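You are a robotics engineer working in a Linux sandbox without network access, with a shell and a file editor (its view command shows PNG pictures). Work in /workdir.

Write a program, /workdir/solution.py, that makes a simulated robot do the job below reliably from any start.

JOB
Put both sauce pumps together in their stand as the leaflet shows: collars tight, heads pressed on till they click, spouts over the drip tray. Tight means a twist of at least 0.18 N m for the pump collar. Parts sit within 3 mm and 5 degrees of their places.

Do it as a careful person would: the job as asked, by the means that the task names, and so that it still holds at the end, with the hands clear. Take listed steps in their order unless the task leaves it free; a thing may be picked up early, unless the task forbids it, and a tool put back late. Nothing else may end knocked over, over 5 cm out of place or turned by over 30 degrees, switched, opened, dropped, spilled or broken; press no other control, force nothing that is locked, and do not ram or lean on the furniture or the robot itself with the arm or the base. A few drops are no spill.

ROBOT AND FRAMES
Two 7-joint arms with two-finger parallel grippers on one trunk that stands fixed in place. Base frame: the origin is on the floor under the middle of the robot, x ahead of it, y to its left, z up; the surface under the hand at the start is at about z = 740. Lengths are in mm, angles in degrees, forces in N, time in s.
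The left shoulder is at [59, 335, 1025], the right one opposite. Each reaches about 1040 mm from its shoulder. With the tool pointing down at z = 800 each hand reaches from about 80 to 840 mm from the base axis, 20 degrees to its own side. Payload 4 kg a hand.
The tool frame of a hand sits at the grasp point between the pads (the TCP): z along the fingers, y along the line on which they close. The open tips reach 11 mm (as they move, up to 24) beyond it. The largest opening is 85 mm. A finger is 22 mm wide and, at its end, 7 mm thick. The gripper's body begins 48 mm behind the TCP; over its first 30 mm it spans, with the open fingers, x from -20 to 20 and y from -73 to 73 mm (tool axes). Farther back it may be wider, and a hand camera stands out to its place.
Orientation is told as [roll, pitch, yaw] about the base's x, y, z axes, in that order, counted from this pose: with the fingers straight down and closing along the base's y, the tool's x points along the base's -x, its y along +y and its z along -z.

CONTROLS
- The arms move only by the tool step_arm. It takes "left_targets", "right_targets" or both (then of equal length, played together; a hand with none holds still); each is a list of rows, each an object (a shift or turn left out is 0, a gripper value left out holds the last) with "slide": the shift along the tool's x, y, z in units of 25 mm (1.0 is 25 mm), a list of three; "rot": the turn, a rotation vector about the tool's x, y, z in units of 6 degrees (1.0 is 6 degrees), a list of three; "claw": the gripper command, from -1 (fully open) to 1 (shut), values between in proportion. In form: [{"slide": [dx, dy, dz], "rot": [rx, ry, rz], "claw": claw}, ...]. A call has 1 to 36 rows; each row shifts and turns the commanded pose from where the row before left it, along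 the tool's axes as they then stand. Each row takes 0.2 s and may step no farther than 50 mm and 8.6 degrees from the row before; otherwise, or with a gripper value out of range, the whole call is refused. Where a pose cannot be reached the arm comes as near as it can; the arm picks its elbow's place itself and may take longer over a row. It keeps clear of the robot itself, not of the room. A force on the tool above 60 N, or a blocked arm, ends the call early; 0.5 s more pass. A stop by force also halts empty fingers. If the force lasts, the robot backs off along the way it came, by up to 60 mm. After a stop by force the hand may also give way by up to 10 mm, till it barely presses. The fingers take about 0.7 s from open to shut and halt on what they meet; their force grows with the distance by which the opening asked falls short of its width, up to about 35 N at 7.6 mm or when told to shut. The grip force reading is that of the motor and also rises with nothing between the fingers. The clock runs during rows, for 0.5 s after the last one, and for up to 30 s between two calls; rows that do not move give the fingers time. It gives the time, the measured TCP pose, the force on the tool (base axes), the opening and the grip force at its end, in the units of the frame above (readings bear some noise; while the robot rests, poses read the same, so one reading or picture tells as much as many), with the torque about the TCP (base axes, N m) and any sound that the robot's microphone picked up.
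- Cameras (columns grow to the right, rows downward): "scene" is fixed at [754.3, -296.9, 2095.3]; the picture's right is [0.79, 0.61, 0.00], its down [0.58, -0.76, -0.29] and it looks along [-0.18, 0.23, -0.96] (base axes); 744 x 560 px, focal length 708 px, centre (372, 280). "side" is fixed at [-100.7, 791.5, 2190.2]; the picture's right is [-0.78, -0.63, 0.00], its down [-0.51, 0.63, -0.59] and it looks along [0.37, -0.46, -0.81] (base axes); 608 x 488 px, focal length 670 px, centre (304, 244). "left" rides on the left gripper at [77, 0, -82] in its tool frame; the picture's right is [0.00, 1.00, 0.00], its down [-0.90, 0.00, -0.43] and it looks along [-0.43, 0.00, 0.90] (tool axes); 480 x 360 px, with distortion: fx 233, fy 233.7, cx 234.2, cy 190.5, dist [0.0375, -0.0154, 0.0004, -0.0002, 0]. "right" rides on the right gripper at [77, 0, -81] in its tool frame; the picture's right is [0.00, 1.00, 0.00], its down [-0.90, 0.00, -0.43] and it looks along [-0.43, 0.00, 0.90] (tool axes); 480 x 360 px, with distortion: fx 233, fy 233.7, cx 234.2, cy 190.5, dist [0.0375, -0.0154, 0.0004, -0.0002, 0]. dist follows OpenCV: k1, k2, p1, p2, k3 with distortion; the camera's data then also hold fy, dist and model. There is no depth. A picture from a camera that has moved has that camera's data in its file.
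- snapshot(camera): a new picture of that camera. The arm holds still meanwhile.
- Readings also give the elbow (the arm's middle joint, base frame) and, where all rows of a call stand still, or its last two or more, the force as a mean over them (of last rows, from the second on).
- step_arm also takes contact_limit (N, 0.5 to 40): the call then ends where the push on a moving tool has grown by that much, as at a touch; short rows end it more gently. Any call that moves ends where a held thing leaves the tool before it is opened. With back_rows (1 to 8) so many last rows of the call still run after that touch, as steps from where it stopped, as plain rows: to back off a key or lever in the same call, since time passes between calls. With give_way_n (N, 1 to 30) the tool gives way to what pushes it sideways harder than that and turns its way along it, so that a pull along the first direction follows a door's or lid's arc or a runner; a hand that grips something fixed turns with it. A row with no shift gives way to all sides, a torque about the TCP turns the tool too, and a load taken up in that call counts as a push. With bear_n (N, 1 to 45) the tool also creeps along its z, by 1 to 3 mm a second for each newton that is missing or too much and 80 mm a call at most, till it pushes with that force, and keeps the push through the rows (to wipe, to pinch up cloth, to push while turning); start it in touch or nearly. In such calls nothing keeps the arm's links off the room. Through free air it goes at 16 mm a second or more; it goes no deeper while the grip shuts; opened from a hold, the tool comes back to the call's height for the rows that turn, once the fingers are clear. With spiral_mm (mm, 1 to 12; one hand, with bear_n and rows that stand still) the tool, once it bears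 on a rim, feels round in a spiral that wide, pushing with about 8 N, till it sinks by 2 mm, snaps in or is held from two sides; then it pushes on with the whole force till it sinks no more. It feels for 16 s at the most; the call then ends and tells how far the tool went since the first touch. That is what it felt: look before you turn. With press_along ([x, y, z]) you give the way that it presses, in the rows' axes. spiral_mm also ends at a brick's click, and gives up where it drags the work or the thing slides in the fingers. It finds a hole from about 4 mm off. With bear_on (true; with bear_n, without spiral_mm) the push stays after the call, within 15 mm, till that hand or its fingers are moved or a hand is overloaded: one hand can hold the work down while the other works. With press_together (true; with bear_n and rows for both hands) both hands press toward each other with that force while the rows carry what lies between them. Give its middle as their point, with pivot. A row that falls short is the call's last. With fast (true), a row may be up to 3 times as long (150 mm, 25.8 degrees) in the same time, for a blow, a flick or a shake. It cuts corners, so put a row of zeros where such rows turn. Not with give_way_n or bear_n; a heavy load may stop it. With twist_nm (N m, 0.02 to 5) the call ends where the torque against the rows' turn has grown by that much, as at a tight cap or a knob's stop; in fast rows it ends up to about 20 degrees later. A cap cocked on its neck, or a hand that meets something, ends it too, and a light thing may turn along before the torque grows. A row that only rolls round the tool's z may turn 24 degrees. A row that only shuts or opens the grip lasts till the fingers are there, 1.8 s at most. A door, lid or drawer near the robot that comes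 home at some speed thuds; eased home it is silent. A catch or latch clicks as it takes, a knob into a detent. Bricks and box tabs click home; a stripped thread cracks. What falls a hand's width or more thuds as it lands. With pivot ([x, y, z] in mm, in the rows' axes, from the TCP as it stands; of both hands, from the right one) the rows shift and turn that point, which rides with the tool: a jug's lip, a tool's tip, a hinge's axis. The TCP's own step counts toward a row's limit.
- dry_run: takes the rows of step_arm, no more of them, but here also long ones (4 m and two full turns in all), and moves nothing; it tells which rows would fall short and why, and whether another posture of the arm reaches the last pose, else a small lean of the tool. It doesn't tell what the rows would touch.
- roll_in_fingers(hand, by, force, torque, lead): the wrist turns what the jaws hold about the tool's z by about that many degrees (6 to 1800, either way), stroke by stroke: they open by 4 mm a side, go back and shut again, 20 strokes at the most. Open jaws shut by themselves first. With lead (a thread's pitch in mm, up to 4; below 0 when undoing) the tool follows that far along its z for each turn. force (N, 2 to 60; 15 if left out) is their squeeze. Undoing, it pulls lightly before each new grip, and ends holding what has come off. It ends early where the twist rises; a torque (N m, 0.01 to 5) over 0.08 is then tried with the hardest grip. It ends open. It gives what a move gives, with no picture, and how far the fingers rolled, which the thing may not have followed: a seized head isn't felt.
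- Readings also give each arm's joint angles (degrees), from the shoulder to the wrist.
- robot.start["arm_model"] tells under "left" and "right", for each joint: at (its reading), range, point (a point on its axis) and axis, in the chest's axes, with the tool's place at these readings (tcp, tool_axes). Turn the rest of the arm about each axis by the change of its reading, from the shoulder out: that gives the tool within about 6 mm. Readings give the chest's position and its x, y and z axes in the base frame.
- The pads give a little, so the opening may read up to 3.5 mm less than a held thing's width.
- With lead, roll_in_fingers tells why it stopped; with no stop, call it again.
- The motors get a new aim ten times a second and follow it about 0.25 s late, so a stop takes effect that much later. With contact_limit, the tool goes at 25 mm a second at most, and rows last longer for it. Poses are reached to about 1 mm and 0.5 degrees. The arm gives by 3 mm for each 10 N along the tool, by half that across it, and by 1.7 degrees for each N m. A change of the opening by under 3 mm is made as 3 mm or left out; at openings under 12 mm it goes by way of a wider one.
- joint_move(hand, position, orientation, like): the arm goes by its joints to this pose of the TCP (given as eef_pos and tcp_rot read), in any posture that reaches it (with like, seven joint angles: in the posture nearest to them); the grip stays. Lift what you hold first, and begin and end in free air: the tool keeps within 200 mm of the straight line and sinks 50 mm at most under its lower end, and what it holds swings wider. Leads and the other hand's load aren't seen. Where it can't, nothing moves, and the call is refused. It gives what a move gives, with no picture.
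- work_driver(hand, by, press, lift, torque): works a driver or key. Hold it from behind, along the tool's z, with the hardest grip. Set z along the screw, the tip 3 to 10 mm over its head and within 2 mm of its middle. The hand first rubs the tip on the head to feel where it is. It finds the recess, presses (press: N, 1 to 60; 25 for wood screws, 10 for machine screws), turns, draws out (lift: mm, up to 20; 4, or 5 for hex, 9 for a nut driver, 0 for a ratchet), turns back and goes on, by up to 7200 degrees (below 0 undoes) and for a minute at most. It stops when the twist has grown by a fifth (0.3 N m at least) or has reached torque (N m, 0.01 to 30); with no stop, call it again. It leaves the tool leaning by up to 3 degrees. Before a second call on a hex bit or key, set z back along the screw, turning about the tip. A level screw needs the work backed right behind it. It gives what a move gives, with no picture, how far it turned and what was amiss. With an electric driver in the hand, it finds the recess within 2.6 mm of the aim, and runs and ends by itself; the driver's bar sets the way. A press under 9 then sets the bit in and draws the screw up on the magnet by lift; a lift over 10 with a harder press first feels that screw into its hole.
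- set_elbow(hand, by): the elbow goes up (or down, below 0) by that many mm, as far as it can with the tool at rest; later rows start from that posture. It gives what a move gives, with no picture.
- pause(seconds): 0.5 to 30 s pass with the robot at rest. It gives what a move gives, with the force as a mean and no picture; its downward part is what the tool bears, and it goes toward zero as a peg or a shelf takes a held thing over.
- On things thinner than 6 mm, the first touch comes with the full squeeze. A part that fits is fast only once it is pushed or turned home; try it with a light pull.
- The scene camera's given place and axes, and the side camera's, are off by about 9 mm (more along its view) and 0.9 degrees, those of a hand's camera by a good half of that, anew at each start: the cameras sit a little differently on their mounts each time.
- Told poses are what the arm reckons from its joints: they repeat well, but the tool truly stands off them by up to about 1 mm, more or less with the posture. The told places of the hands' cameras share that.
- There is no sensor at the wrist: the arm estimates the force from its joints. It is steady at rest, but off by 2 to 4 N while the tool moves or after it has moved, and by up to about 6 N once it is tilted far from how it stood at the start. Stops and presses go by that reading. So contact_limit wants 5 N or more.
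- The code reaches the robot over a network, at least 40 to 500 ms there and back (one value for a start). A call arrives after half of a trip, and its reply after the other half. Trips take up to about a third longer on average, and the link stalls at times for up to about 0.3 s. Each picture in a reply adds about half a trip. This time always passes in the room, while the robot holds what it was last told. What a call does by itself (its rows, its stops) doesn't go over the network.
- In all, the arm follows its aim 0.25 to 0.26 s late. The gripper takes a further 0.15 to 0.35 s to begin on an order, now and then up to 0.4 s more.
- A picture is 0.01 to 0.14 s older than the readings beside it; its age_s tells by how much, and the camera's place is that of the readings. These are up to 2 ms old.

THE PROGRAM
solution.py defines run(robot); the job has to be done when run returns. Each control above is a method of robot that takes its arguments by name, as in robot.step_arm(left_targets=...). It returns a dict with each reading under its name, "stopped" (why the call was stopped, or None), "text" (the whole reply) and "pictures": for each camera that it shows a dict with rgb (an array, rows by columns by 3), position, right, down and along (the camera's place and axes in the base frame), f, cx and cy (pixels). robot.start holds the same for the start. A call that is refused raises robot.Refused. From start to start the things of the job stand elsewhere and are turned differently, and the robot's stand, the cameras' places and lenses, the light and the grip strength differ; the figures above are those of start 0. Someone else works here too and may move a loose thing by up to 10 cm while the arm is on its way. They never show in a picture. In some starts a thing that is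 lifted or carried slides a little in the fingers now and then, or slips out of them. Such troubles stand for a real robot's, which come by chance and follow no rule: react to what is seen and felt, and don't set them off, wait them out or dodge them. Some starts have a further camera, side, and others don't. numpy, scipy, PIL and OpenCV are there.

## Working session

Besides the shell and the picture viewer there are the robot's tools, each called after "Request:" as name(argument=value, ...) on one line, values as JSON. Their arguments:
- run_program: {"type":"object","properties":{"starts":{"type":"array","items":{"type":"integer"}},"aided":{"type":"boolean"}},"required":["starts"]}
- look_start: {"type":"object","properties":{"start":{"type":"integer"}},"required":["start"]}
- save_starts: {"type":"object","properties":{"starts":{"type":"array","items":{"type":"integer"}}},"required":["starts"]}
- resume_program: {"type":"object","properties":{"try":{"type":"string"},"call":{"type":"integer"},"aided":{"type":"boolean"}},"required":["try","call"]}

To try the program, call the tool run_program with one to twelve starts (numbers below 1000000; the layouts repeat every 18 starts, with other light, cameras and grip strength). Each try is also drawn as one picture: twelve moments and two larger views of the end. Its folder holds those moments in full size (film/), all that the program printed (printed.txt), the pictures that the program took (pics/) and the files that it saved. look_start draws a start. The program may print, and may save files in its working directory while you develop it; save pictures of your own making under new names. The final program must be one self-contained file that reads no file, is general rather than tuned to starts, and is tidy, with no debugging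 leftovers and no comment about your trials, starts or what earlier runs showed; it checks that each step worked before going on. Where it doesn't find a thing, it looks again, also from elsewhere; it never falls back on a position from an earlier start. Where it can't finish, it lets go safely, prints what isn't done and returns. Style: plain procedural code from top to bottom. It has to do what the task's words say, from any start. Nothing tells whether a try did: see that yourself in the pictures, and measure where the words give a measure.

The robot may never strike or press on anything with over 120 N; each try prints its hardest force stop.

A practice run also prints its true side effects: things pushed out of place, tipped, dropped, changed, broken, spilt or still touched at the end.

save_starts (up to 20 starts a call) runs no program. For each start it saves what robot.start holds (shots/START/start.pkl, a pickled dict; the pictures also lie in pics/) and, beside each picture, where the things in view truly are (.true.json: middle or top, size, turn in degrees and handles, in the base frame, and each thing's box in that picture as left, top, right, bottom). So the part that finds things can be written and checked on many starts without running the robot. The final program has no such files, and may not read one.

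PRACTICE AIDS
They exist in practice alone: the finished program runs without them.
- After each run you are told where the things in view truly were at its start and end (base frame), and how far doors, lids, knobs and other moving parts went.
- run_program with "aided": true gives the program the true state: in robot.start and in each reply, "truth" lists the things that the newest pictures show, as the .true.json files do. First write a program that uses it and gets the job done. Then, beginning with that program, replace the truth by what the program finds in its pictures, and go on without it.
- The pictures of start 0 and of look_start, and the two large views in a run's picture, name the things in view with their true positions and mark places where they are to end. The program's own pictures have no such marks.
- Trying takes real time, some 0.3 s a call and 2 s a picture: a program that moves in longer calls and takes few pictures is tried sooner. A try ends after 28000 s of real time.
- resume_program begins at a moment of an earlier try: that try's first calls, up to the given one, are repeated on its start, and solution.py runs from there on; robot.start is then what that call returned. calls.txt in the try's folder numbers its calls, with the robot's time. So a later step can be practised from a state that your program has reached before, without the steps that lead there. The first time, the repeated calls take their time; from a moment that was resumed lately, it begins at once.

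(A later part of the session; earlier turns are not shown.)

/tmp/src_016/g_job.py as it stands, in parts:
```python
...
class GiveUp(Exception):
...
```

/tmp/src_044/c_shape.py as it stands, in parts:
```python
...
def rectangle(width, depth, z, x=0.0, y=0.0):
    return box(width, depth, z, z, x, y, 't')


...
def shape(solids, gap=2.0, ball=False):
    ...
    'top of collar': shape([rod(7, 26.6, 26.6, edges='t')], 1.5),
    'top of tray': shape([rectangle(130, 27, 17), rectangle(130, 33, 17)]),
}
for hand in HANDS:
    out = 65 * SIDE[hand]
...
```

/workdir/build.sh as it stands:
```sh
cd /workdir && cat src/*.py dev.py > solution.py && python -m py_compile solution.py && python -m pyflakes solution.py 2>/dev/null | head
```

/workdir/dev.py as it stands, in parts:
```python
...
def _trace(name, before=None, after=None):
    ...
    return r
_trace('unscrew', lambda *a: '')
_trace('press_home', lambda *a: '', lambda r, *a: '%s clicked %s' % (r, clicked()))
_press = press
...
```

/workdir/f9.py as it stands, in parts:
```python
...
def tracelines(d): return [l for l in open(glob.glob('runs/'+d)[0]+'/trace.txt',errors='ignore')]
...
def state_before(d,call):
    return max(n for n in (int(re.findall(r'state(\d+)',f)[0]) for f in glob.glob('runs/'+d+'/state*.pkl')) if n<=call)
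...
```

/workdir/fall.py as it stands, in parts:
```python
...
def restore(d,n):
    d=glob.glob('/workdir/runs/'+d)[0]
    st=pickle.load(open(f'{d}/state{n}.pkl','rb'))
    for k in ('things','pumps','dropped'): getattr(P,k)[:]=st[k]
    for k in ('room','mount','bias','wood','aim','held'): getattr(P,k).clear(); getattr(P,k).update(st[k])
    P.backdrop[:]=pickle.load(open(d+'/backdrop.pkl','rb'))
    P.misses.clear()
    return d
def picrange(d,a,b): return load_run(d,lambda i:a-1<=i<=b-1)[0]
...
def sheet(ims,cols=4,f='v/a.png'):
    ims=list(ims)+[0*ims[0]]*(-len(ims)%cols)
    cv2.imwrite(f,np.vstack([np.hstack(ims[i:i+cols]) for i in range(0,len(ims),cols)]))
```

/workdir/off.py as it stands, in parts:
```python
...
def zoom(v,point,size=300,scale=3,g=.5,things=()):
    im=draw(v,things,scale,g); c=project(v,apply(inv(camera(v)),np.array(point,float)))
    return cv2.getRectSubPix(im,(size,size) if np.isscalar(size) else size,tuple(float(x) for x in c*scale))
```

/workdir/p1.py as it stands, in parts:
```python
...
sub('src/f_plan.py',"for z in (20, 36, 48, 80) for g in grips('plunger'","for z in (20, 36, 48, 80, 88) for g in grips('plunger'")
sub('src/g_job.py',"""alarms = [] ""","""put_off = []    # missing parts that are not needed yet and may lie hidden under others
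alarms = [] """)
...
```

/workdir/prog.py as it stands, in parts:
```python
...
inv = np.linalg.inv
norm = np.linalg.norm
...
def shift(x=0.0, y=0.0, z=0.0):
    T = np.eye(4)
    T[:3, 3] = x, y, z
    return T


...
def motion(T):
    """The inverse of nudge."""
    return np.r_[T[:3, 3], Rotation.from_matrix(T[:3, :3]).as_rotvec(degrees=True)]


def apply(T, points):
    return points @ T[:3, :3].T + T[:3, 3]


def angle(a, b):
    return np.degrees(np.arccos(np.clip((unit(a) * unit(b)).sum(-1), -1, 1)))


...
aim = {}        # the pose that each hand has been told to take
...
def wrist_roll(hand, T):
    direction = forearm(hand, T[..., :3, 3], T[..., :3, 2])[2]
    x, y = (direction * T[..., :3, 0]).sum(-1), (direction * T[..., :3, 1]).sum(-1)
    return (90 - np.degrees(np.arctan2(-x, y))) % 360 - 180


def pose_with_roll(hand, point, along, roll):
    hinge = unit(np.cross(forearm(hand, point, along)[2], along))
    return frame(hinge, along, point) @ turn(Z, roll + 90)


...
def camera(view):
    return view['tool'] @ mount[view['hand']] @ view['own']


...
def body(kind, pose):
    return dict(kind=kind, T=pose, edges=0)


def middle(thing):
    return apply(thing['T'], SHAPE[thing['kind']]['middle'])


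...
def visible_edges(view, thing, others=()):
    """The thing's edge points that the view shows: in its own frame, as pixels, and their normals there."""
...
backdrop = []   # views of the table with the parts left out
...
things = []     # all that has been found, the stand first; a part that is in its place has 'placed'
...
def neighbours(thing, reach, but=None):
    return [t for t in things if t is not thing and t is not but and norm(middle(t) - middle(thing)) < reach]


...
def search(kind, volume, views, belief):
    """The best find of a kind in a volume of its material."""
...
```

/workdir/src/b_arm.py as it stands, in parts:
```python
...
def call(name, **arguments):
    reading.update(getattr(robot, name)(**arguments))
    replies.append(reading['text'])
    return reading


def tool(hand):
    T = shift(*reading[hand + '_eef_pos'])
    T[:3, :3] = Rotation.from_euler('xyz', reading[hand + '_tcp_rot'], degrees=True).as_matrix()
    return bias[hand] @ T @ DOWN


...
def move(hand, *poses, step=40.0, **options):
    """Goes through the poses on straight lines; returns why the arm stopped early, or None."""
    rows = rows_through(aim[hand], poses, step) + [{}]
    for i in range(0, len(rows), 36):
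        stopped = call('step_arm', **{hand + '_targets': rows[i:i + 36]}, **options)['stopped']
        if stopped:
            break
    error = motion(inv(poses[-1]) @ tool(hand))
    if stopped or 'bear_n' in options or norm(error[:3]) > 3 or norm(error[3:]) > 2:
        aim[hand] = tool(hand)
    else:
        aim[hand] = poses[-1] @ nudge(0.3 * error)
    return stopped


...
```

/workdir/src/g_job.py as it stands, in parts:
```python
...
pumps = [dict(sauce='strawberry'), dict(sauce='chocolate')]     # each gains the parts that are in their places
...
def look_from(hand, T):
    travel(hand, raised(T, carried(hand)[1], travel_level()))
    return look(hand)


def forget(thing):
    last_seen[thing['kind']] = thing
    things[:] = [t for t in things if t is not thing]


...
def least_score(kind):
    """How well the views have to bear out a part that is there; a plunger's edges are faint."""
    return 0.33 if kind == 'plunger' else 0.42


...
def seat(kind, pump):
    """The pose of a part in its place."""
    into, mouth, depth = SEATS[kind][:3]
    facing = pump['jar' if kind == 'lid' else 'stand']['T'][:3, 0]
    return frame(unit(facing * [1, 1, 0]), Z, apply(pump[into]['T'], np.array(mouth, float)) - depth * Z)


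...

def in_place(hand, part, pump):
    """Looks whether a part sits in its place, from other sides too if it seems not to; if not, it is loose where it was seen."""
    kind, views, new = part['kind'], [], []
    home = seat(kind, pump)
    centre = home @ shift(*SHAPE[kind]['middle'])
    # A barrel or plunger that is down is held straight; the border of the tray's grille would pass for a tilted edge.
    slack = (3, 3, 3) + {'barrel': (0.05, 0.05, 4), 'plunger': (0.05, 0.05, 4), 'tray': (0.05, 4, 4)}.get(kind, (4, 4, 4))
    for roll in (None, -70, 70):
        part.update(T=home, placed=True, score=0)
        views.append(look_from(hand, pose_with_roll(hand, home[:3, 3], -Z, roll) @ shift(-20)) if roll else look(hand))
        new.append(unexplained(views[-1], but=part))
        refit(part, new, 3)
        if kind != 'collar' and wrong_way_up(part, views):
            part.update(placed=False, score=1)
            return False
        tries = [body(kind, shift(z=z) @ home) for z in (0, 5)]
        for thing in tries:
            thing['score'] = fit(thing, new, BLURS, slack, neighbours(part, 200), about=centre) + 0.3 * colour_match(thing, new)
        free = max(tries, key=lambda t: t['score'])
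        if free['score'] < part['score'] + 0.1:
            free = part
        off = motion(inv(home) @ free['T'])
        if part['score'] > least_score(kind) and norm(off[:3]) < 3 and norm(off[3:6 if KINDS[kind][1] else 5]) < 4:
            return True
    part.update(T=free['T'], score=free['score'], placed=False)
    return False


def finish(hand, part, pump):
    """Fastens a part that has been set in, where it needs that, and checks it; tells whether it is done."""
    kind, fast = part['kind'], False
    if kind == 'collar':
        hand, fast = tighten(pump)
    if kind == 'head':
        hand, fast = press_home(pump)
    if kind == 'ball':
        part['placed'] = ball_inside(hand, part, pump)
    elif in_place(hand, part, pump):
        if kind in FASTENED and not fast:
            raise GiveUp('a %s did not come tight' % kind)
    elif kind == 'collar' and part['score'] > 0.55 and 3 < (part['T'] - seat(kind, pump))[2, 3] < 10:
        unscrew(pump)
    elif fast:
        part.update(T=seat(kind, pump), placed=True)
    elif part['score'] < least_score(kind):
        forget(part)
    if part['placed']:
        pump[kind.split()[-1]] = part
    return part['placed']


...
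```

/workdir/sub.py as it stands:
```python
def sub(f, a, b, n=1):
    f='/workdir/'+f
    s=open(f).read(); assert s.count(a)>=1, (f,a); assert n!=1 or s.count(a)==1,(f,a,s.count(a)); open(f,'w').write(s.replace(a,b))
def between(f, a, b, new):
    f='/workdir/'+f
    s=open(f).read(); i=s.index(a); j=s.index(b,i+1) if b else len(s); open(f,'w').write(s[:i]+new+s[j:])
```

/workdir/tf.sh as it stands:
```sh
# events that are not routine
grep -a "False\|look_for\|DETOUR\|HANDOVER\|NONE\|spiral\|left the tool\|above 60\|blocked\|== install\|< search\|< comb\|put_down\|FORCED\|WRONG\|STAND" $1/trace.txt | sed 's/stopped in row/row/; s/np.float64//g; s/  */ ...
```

View /workdir/v/a.png

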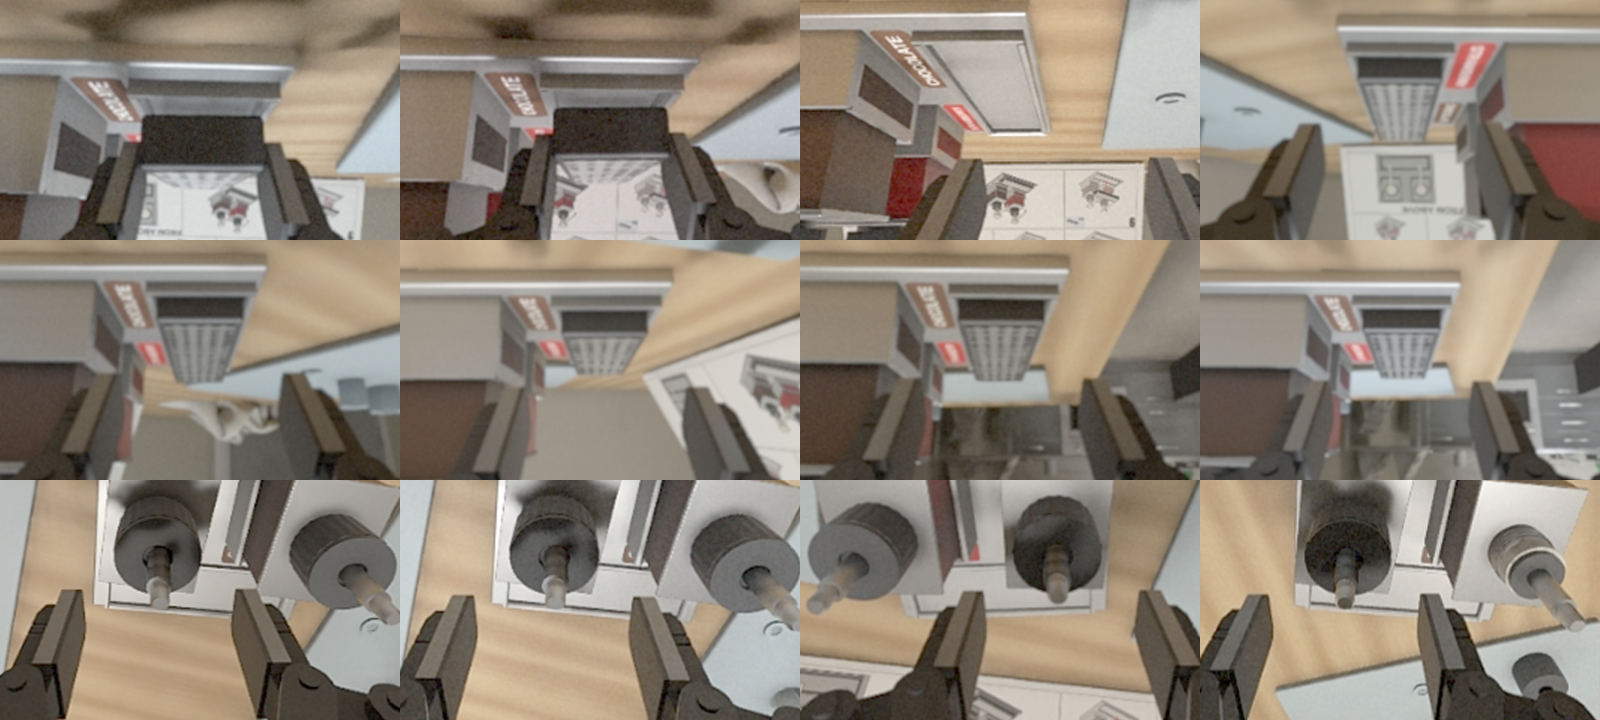

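```bash
cd /workdir && python3 - <<'EOF'
from sub import *
sub('src/c_shape.py',"""    'top of tray': shape([rectangle(130, 27, 17), rectangle(130, 33, 17)]),
""","""    'top of tray': shape([rectangle(130, 27, 17), rectangle(130, 33, 17)]),
    'grille': shape([rectangle(120, width, 17) for width in (5, 13, 21)]),
""")
sub('src/g_job.py','''def in_place(hand, part, pump):''','''def grille_shows(tray, views):
    """Whether the views show the grain of the tray's grille; its empty recess has much the same outline, but is smooth."""
    grille, near = body('grille', tray['T']), neighbours(tray, 250)
    contrasts = [view['tensor'][row, column, ::2].sum() ** 0.5 for view in views
                 for column, row in np.rint(visible_edges(view, grille, near)[1]).astype(int)]
    return len(contrasts) > 40 and np.median(contrasts) > 0.04


def in_place(hand, part, pump):''')
sub('src/b_arm.py','''            break
    error = motion(inv(poses[-1]) @ tool(hand))''','''            break
    if stopped and 'left the tool' in stopped:
        call('pause', seconds=1)    # till the fingers have shut
    error = motion(inv(poses[-1]) @ tool(hand))''')
EOF
./build.sh; cat off.py | head -30; cat > f64.py <<'EOF'
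from f9 import *
import sys
from multiprocessing import Pool
def grain(tray,view):
    grille, near = body('grille', tray['T']), neighbours(tray, 250)
    c=[view['tensor'][row, column, ::2].sum() ** 0.5 for column, row in np.rint(visible_edges(view, grille, near)[1]).astype(int)]
    return (round(float(np.median(c)),3),len(c)) if len(c)>40 else (-1,0)
def one(d):
    out=[]
    T=tracelines(d)
    if T[0].split()[0]!='0' and int(T[0].split()[0])>60: return []
    for i,l in enumerate(T):
        k=None
        if '< in_place' in l:
            m=re.search(r'refit \w+ ([a-z ]+) \[',T[i-1])
            if m and m.group(1).split()[-1] in ('head','collar','lid') and '== install' in T[i+1]: k='empty'; n=int(T[i+1].split()[0])
        if '< aim_spout' in l: k='tray' if d!='048_start319' else 'empty'; n=state_before(d,int(l.split()[0]))
        if k:
            p=int(l.split()[1][1:])
            try: full=restore(d,n); v=picrange(full,p,p)[0]
            except Exception as e: continue
            things[:]=[t for t in things if t['kind']!='tray']
            home=seat('tray',P.pumps[0])
            g=grain(body('tray',home),v)
            out.append((k,g,d,p, zoom(v,apply(home,np.array([0,0,17.])),(400,240),1.5) if g[1] else None))
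    return out
if __name__=='__main__':
    ds=[os.path.basename(d) for d in sorted(glob.glob('runs/03[0-9]_start*')+glob.glob('runs/048_start*')) if os.path.exists(d+'/backdrop.pkl')]
    R=[r for o in Pool(8).map(one,ds) for r in o]
    print(sum(r[0]=='tray' for r in R)); R=[r for r in R if r[1][1]]
    a=sorted([r for r in R if r[0]=='tray'],key=lambda r:r[1]); b=sorted([r for r in R if r[0]=='empty'],key=lambda r:r[1],reverse=True)
    print(len(a),[r[1:4] for r in a[:8]],a[len(a)//2][1]); print(len(b),[r[1:4] for r in b[:8]],b[len(b)//2][1])
    sheet([r[4] for r in a[:4]+b[:4]],4)
EOF
time python3 f64.py
```

```text
# offline helpers: load program pieces and recorded runs
import glob,pickle,json,time,sys,os
src=''.join(open(f).read()+'\n' for f in sorted(glob.glob('/workdir/src/*.py')))
open('/workdir/prog.py','w').write(src)
import prog as P
from prog import *
from mont import mont,gam
KIND={'pump stand':'stand','jar lid':'lid','pump barrel':'barrel','valve ball':'ball','pump plunger':'plunger','pump collar':'collar','pump head':'head','drip tray':'tray','strawberry jar':'strawberry jar','chocolate jar':'chocolate jar'}
MID={'stand':(0,0,22.5),'lid':(0,0,12),'barrel':(0,0,46.5),'ball':(0,0,0),'plunger':(0,0,51),'collar':(0,0,13.3),'head':(0,-36,13.3),'tray':(0,0,9.5),'strawberry jar':(0,0,39),'chocolate jar':(0,0,39)}
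def rundir(s): return sorted(glob.glob(f'/workdir/runs/*_start{s}'))[-1]
def load_run(d,only=None,make=True):
    L=pickle.load(open(d+'/log.pkl','rb')); files=[f for f in sorted(glob.glob(d+'/pics/*.png')) if not os.path.basename(f).startswith('000')]
    views=[];i=0;truth={}
    for n,k,r in L:
        if n=='snapshot':
            f=files[i]; i+=1; h=k['camera']
            if h in HANDS and (only is None or only(i-1)):
                p=dict(r['pictures'][h]); p['rgb']=cv2.imread(f)[:,:,::-1].copy()
                v=make_view(p,h,P.tool(h),P.reading[h+'_width']); v['file']=f; v['truth']=r.get('truth'); views.append(v)
        elif n!='dry_run': P.reading.update(r)
        for t in r.get('truth',[]):
            if t['name'] in KIND: truth[(t['name'],t['centre'][1]>0 and 'stand' not in t['name'])]=t
    return views,list(truth.values())
def truth_body(t):
    k=KIND[t['name']]; b=body(k,shift(*t['centre'])@turn(Z,t['yaw'])@shift(*(-np.array(MID[k])))); b['truth']=t
    if k=='stand': b['T'][2,3]=740
    return b
def draw(view,things,scale=2,g=.6,others=()):
    im=cv2.resize(gam(view['rgb'][:,:,::-1],g),None,fx=scale,fy=scale,interpolation=cv2.INTER_CUBIC)
    for t in things:
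102
102 [((0.021, 383), '031_start256', 106), ((0.022, 381), '039_start292', 132), ((0.036, 346), '039_start288', 131), ((0.046, 347), '048_start324', 127), ((0.048, 352), '031_start251', 120), ((0.05, 330), '048_start316', 117), ((0.052, 382), '039_start291', 155), ((0.053, 345), '039_start287', 104)] (0.112, 214)
350 [((0.04, 193), '048_start321', 106), ((0.04, 172), '033_start273', 79), ((0.037, 263), '030_start241', 180), ((0.035, 290), '030_start241', 186), ((0.03, 203), '030_start248', 110), ((0.03, 193), '033_start267', 94), ((0.026, 254), '031_start249', 85), ((0.025, 237), '038_start279', 124)] (0.007, 364)
real	0m29.404s
user	0m50.381s
sys	0m3.909s
```

View /workdir/v/a.png

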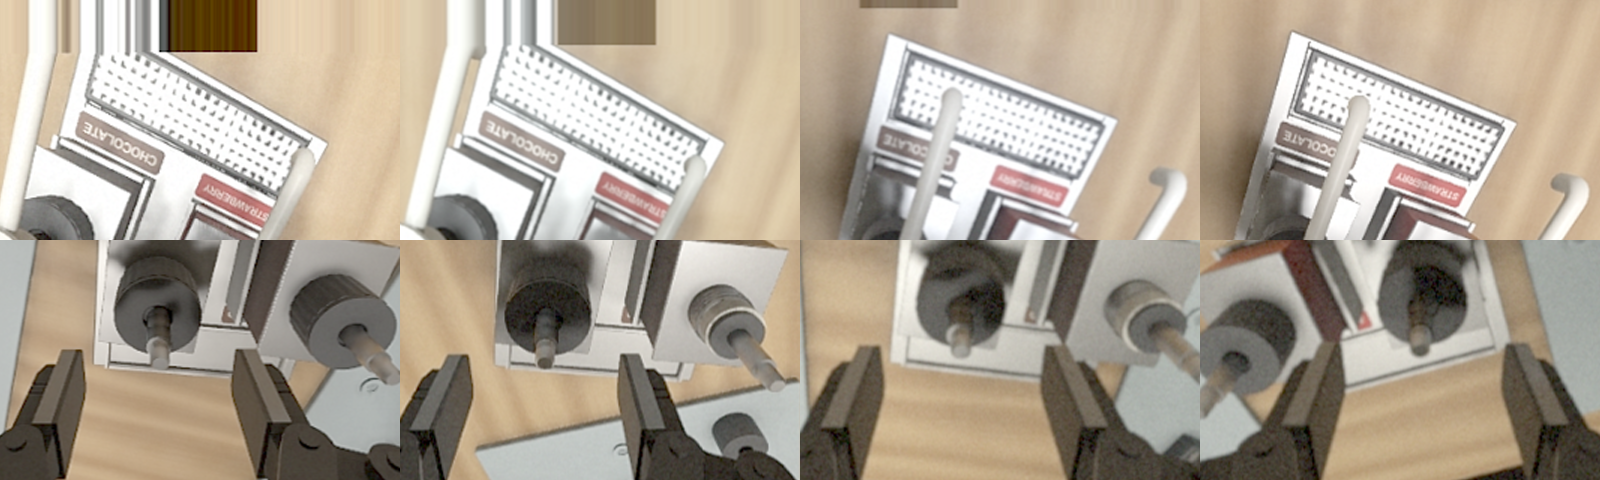

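```bash
cd /workdir && python3 - <<'EOF'
s=open('f64.py').read()
a=s.index('def grain'); b=s.index('def one')
s=s[:a]+'''def grain(tray,view):
    grille, near = body('grille', tray['T']), neighbours(tray, 250)
    px=np.rint(visible_edges(view, grille, near)[1]).astype(int)
    if len(px)<40: return (None,0)
    e=view['tensor'][...,0]+view['tensor'][...,2]
    c=np.sqrt(e)[px[:,1],px[:,0]]; g=np.sqrt(cv2.GaussianBlur(e,(0,0),1.5))[px[:,1],px[:,0]]
    l=norm(view['lines'],axis=2)[px[:,1],px[:,0]]
    return (dict(med=np.median(c),mean=c.mean(),p70=np.percentile(c,70),gmed=np.median(g),g30=np.percentile(g,30),lmean=l.mean(),lmed=np.median(l),ang=angle(camera(view)[:3,3]-middle(grille),Z)),len(px))
'''+s[b:]
a=s.index("    print(sum(r[0]")
s=s[:a]+'''    R=[r[:4] for r in R if r[1][1]]; pickle.dump(R,open('/tmp/grille.pkl','wb'))
    for lim in (22,30,90):
      for k in ('med','mean','p70','gmed','g30','lmean','lmed'):
        a=np.sort([r[1][0][k] for r in R if r[0]=='tray' and r[1][0]['ang']<lim]); b=np.sort([r[1][0][k] for r in R if r[0]=='empty' and r[1][0]['ang']<lim])
        print(lim,k,len(a),len(b),'tray',a[:3].round(3),'empty',b[-3:].round(3),'ratio %.1f'%(a[0]/b[-1]))
'''
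open('f65.py','w').write(s)
EOF
python3 f65.py
```

```text
22 med 41 77 tray [0.02 0.02 0.04] empty [0.01 0.01 0.01] ratio 1.7
22 mean 41 77 tray [0.05 0.05 0.06] empty [0.01 0.02 0.02] ratio 3.0
22 p70 41 77 tray [0.06 0.07 0.07] empty [0.01 0.01 0.01] ratio 3.8
22 gmed 41 77 tray [0.08 0.09 0.09] empty [0.01 0.01 0.01] ratio 6.6
22 g30 41 77 tray [0.06 0.06 0.07] empty [0.01 0.01 0.01] ratio 6.3
22 lmean 41 77 tray [0.25 0.27 0.27] empty [0.12 0.13 0.14] ratio 1.8
22 lmed 41 77 tray [0.25 0.26 0.26] empty [0.08 0.09 0.09] ratio 2.7
30 med 46 171 tray [0.02 0.02 0.04] empty [0.01 0.01 0.02] ratio 0.9
30 mean 46 171 tray [0.05 0.05 0.06] empty [0.06 0.07 0.07] ratio 0.7
30 p70 46 171 tray [0.06 0.07 0.07] empty [0.01 0.02 0.03] ratio 2.0
30 gmed 46 171 tray [0.08 0.08 0.09] empty [0.01 0.01 0.03] ratio 3.0
30 g30 46 171 tray [0.06 0.06 0.07] empty [0.01 0.01 0.02] ratio 3.0
30 lmean 46 171 tray [0.25 0.26 0.27] empty [0.23 0.23 0.41] ratio 0.6
30 lmed 46 171 tray [0.25 0.25 0.26] empty [0.09 0.16 0.34] ratio 0.7
90 med 102 350 tray [0.02 0.02 0.04] empty [0.04 0.04 0.04] ratio 0.5
90 mean 102 350 tray [0.05 0.05 0.06] empty [0.1 0.1 0.1] ratio 0.5
90 p70 102 350 tray [0.06 0.07 0.07] empty [0.12 0.14 0.16] ratio 0.4
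90 gmed 102 350 tray [0.08 0.08 0.08] empty [0.15 0.16 0.17] ratio 0.5
90 g30 102 350 tray [0.06 0.06 0.07] empty [0.06 0.06 0.07] ratio 0.9
90 lmean 102 350 tray [0.25 0.26 0.27] empty [0.45 0.45 0.48] ratio 0.5
90 lmed 102 350 tray [0.24 0.25 0.25] empty [0.47 0.49 0.52] ratio 0.5
```

```bash
cd /workdir && python3 - <<'EOF'
from sub import *
f='src/g_job.py'
between(f,'def grille_shows(','def in_place(','''def grille_shows(hand, tray):
    """Looks from above for the grain of the tray's grille; the empty recess has much the same outline, but is smooth."""
    view = look_from(hand, pose_with_roll(hand, middle(tray), -Z, np.clip(wrist_roll(hand, aim[hand]), -70, 70)) @ shift(-25))
    grain = cv2.GaussianBlur(view['tensor'][..., ::2].sum(2), (0, 0), 1.5) ** 0.5
    columns, rows = np.rint(visible_edges(view, body('grille', tray['T']), neighbours(tray, 250))[1]).astype(int).T
    return len(rows) > 40 and np.percentile(grain[rows, columns], 30) > 0.035


''')
sub(f,'''            raise GiveUp('a %s did not come tight' % kind)
''','''            raise GiveUp('a %s did not come tight' % kind)
        if kind == 'tray' and not grille_shows(hand, part):
            part['placed'] = False
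            forget(part)
''')
sub(f,'''    for roll in (None, -70, 70):
''','''    least = 0.48 if kind == 'barrel' else least_score(kind)     # a lid's bare neck looks somewhat like a barrel's flange
    for roll in (None, -70, 70):
''')
sub(f,"if part['score'] > least_score(kind) and norm(off[:3])","if part['score'] > least and norm(off[:3])")
sub('dev.py',"_trace('unscrew', lambda *a: '')","_trace('unscrew', lambda *a: '')\n_trace('grille_shows', None, lambda r, *a: str(r))")
EOF
./build.sh; sed -n '1,/install chocolate/p' runs/048_start317/trace.txt | cut -c1-170 | sed 's/stopped in row//; s/the force on the tool changed by as much as was asked[^[]*//; s/; the commanded[^[]*//' | grep -av "refit None\|refit True [lbphtc]\|< search [a-rt-z]\|set_elbow"
```

```text
  28 p9     74.1 < calibrate_cameras stand [412.2   2.2 762.5] yaw -32 tilt 0.0 sc 0.00 [array([ 75.7,   4.4, -83.4]), array([ 78.9,  -0.8, -93. ]), array([ 0.1,  0.1, -0
  63 p23   147.0 < search strawberry jar [545.1 267.2 788.9] yaw 85 tilt 0.0 sc 0.88 
  63 p23   147.0 == install strawberry jar
  64 p23   147.0 < make_plan left price 0.5 tilt 0 w 54  at [545.1 267.2 783.5] 
  64 p23   147.0 > pick 
  67 p24   172.4   < refit True strawberry jar [545.  266.9 789. ] yaw 85 tilt 0.0 sc 0.93 
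  69 p25   174.3   < refit True strawberry jar [544.6 267.  789. ] yaw 85 tilt 0.0 sc 0.88 
  69 p25   174.3   < refit True strawberry jar [544.7 266.9 788.9] yaw 85 tilt 0.0 sc 0.91 
  72 p25   182.0 < pick True w 54.1 85.1 
  72 p25   182.0 > insert 
  73 p25   182.0   ! step_arm left {}  5 (left hand): the held thing left the tool[] [528.9, 246.3, 948.8] F [0.1, 1.7, -0.
  74 p26   184.0   in hand moved(tool) [0. 0. 0.] [-0.  0. -0.] w 27.5 strawberry jar [529.3 246.3 912. ] yaw 71 tilt 0.1 sc 0.25
  74 p26   184.0   < refit True stand [413.3   2.8 762.5] yaw -33 tilt 0.0 sc 0.85 
  74 p26   184.0   < refit True stand [413.3   2.8 762.5] yaw -33 tilt 0.0 sc 0.85 
  75 p26   188.7 < insert True w 0.0 85.1 
  77 p26   192.3 > in_place 
  78 p27   192.3   < refit False strawberry jar [392.5  59.8 787.3] yaw -33 tilt 0.0 sc 0.17 
  80 p28   199.2   < refit False strawberry jar [392.5  59.8 787.3] yaw -33 tilt 0.0 sc 0.13 
  80 p28   199.2   WRONG WAY UP, now strawberry jar [392.5  59.8 787.3] yaw -33 tilt 180.0 sc 0.13
  80 p28   199.2 < in_place False w 67.5 85.1 
  82 p28   204.2 < make_plan right price 1.8 tilt 180 w 54 HANDOVER at [392.5  59.8 792.7] 
  82 p28   204.2 > pick 
  85 p29   210.6   < refit False strawberry jar [392.5  59.8 787.3] yaw 147 tilt 180.0 sc 0.26 
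  85 p29   210.6 < pick False w 67.5 67.2 
  85 p29   210.6 > look_for missing ['strawberry jar']
 103 p36   244.8   < search {'score': 0, 'edges': 0} 
 119 p43   280.1   < search strawberry jar [555.6 375.5 773.1] yaw -94 tilt 97.8 sc 0.97 cpu 3
 128 p46   305.8   < comb strawberry jar [556.  375.2 773.3] yaw -94 tilt 81.3 sc 0.98 edges 680 at [554.6 370.2 773.9] cpu 4
 128 p46   305.8 < look_for missing [] cpu 12
 129 p46   305.8 < make_plan left price 11.8 tilt 30 w 74  at [557.1 380.5 772.5] 
 129 p46   305.8 > pick 
 134 p47   324.6   < refit True strawberry jar [556.7 375.3 773.6] yaw -89 tilt 81.4 sc 0.92 
 136 p48   327.0   < refit True strawberry jar [556.1 374.9 773.5] yaw -89 tilt 80.7 sc 0.71 
 136 p48   327.0   < refit True strawberry jar [556.3 375.2 773.4] yaw -91 tilt 80.9 sc 0.83 
 139 p48   334.3 < pick True w 73.9 85.1 
 139 p48   334.3 > insert 
 142 p49   341.9   in hand moved(tool) [-0.1  0.5  0.2] [-0.1  0.2  0.2] w 73.9 strawberry jar [358.7  80.7 911.6] yaw 148 tilt 0.2 sc 0.70
 145 p50   345.6   in hand moved(tool) [-0.  -0.1 -0.1] [0.1 0.3 0.1] w 73.9 strawberry jar [392.1  60.1 831.1] yaw 147 tilt 0.2 sc 0.67
 146 p50   345.6   ! step_arm left {'contact_limit': 6}  7 (left hand): [] [394.4, 58.5, 817.9]
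 146 p50   349.5 < insert True w 73.9 85.1 
 148 p50   352.8 > in_place 
 149 p51   352.8   < refit True strawberry jar [392.5  59.  787.3] yaw -32 tilt 0.0 sc 0.58 
 149 p51   352.8   WRONG WAY UP, now strawberry jar [392.5  59.  787.3] yaw -32 tilt 180.0 sc 0.58
 149 p51   352.8 < in_place False w 85.1 85.1 
 151 p51   357.6 < make_plan right price 1.8 tilt 180 w 54 HANDOVER at [392.5  59.  792.7] 
 151 p51   357.6 > pick 
 154 p52   363.8   < refit True strawberry jar [392.7  59.7 785.9] yaw 148 tilt 178.6 sc 0.92 
 156 p53   365.9   < refit True strawberry jar [393.1  58.8 785.8] yaw 148 tilt 179.1 sc 0.90 
 156 p53   365.9   < refit True strawberry jar [392.8  59.3 787.2] yaw 148 tilt 180.0 sc 0.78 
 159 p53   373.8 < pick True w 85.1 54.1 
 159 p53   373.8 > hand_over 
 164 p54   385.1   in hand moved(tool) [-1.3  0.3  0.5] [-0.1  0.  -0.1] w 54.1 strawberry jar [ 538.9   96.1 1050.3] yaw 0 tilt 90.2 sc 0.89
 173 p54   410.3 < hand_over left 
 173 p54   410.3 > put_down 
 175 p55   417.2   in hand moved(tool) [0.5 0.3 0.7] [-0.1  0.3 -0.3] w 54.1 strawberry jar [580.5 -21.2 911.8] yaw 60 tilt 0.3 sc 0.74
 177 p55   419.8   ! step_arm left {'contact_limit': 6}  4 (left hand): [] [578.5, -19.3, 816.3
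 179 p55   426.0 < put_down None w 66.9 67.2 
 181 p55   430.4 < make_plan right price 0.4 tilt 0 w 54  at [580.  -20.  773.5] 
 181 p55   430.4 > pick 
 184 p56   436.4   < refit True strawberry jar [580.9 -21.  779. ] yaw 60 tilt 0.0 sc 0.93 
 186 p57   438.4   < refit False strawberry jar [580.9 -21.  779. ] yaw 60 tilt 0.0 sc 0.05 
 186 p57   438.4 < pick False w 66.9 67.2 
 186 p57   438.4 > look_for missing ['strawberry jar']
 203 p64   470.0   < search strawberry jar [643.6 -82.3 778.9] yaw 60 tilt 0.0 sc 0.89 cpu 2
 212 p67   495.2   < comb strawberry jar [643.9 -82.5 778.9] yaw 60 tilt 0.0 sc 0.84 edges 1182 at [643.6 -82.3 773.5] cpu 5
 212 p67   495.2 < look_for missing [] cpu 9
 213 p67   495.2 < make_plan right price 0.6 tilt 0 w 54  at [643.9 -82.5 773.4] 
 213 p67   495.2 > pick 
 216 p68   506.0   < refit True strawberry jar [644.1 -82.6 779. ] yaw 60 tilt 0.0 sc 0.91 
 218 p69   507.9   < refit True strawberry jar [643.3 -82.9 779. ] yaw 60 tilt 0.0 sc 0.87 
 218 p69   507.9   < refit True strawberry jar [643.6 -82.8 778.9] yaw 60 tilt 0.0 sc 0.84 
 221 p69   515.0 < pick True w 66.9 54.1 
 221 p69   515.0 > insert 
 223 p70   521.1   in hand moved(tool) [-0.3  0.2  3.9] [ 0.1 -0.2 -0.3] w 54.1 strawberry jar [371.6  26.  907.4] yaw 147 tilt 0.8 sc 0.72
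 223 p70   521.1   < refit True stand [412.2   2.4 762.5] yaw -33 tilt 0.0 sc 0.94 
 223 p70   521.1   < refit True stand [412.2   2.4 762.5] yaw -33 tilt 0.0 sc 0.94 
 226 p71   525.0   in hand moved(tool) [0.  0.1 0.5] [0.  0.2 0. ] w 54.1 strawberry jar [392.2  59.5 830.9] yaw 148 tilt 0.1 sc 0.77
 227 p71   525.0   ! step_arm right {'contact_limit': 6}  3 (right hand): [] [392.1, 60.1, 862.5
 229 p72   528.9   in hand moved(tool) [ 0.  -0.   0.1] [-0.  0.  0.] w 54.1 strawberry jar [392.   60.2 831.3] yaw 147 tilt 0.2 sc 0.76
 230 p72   528.9   ! step_arm right {'contact_limit': 6}  3 (right hand): [] [392.2, 59.7, 862.7
 231 p72   531.3   ! step_arm right {'bear_n': 10, 'spiral_mm': 4} None [] [391.4, 60.1, 828.1] F [1.3, -6.9, 11.3] w 54.1
 231 p72   550.9 < insert True w 66.9 54.1 
 233 p72   554.9 > in_place 
 234 p73   554.9   < refit True strawberry jar [391.7  59.2 787.2] yaw -33 tilt 0.0 sc 0.82 
 234 p73   554.9 < in_place True w 66.9 66.9 
 234 p73   554.9 == install chocolate jar
```

```bash
cd /workdir
ls weak.on force.json resume.json 2>&1 | head -3; ./build.sh
```

```text
ls: cannot access 'weak.on': No such file or directory
ls: cannot access 'force.json': No such file or directory
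ls: cannot access 'resume.json': No such file or directory
```

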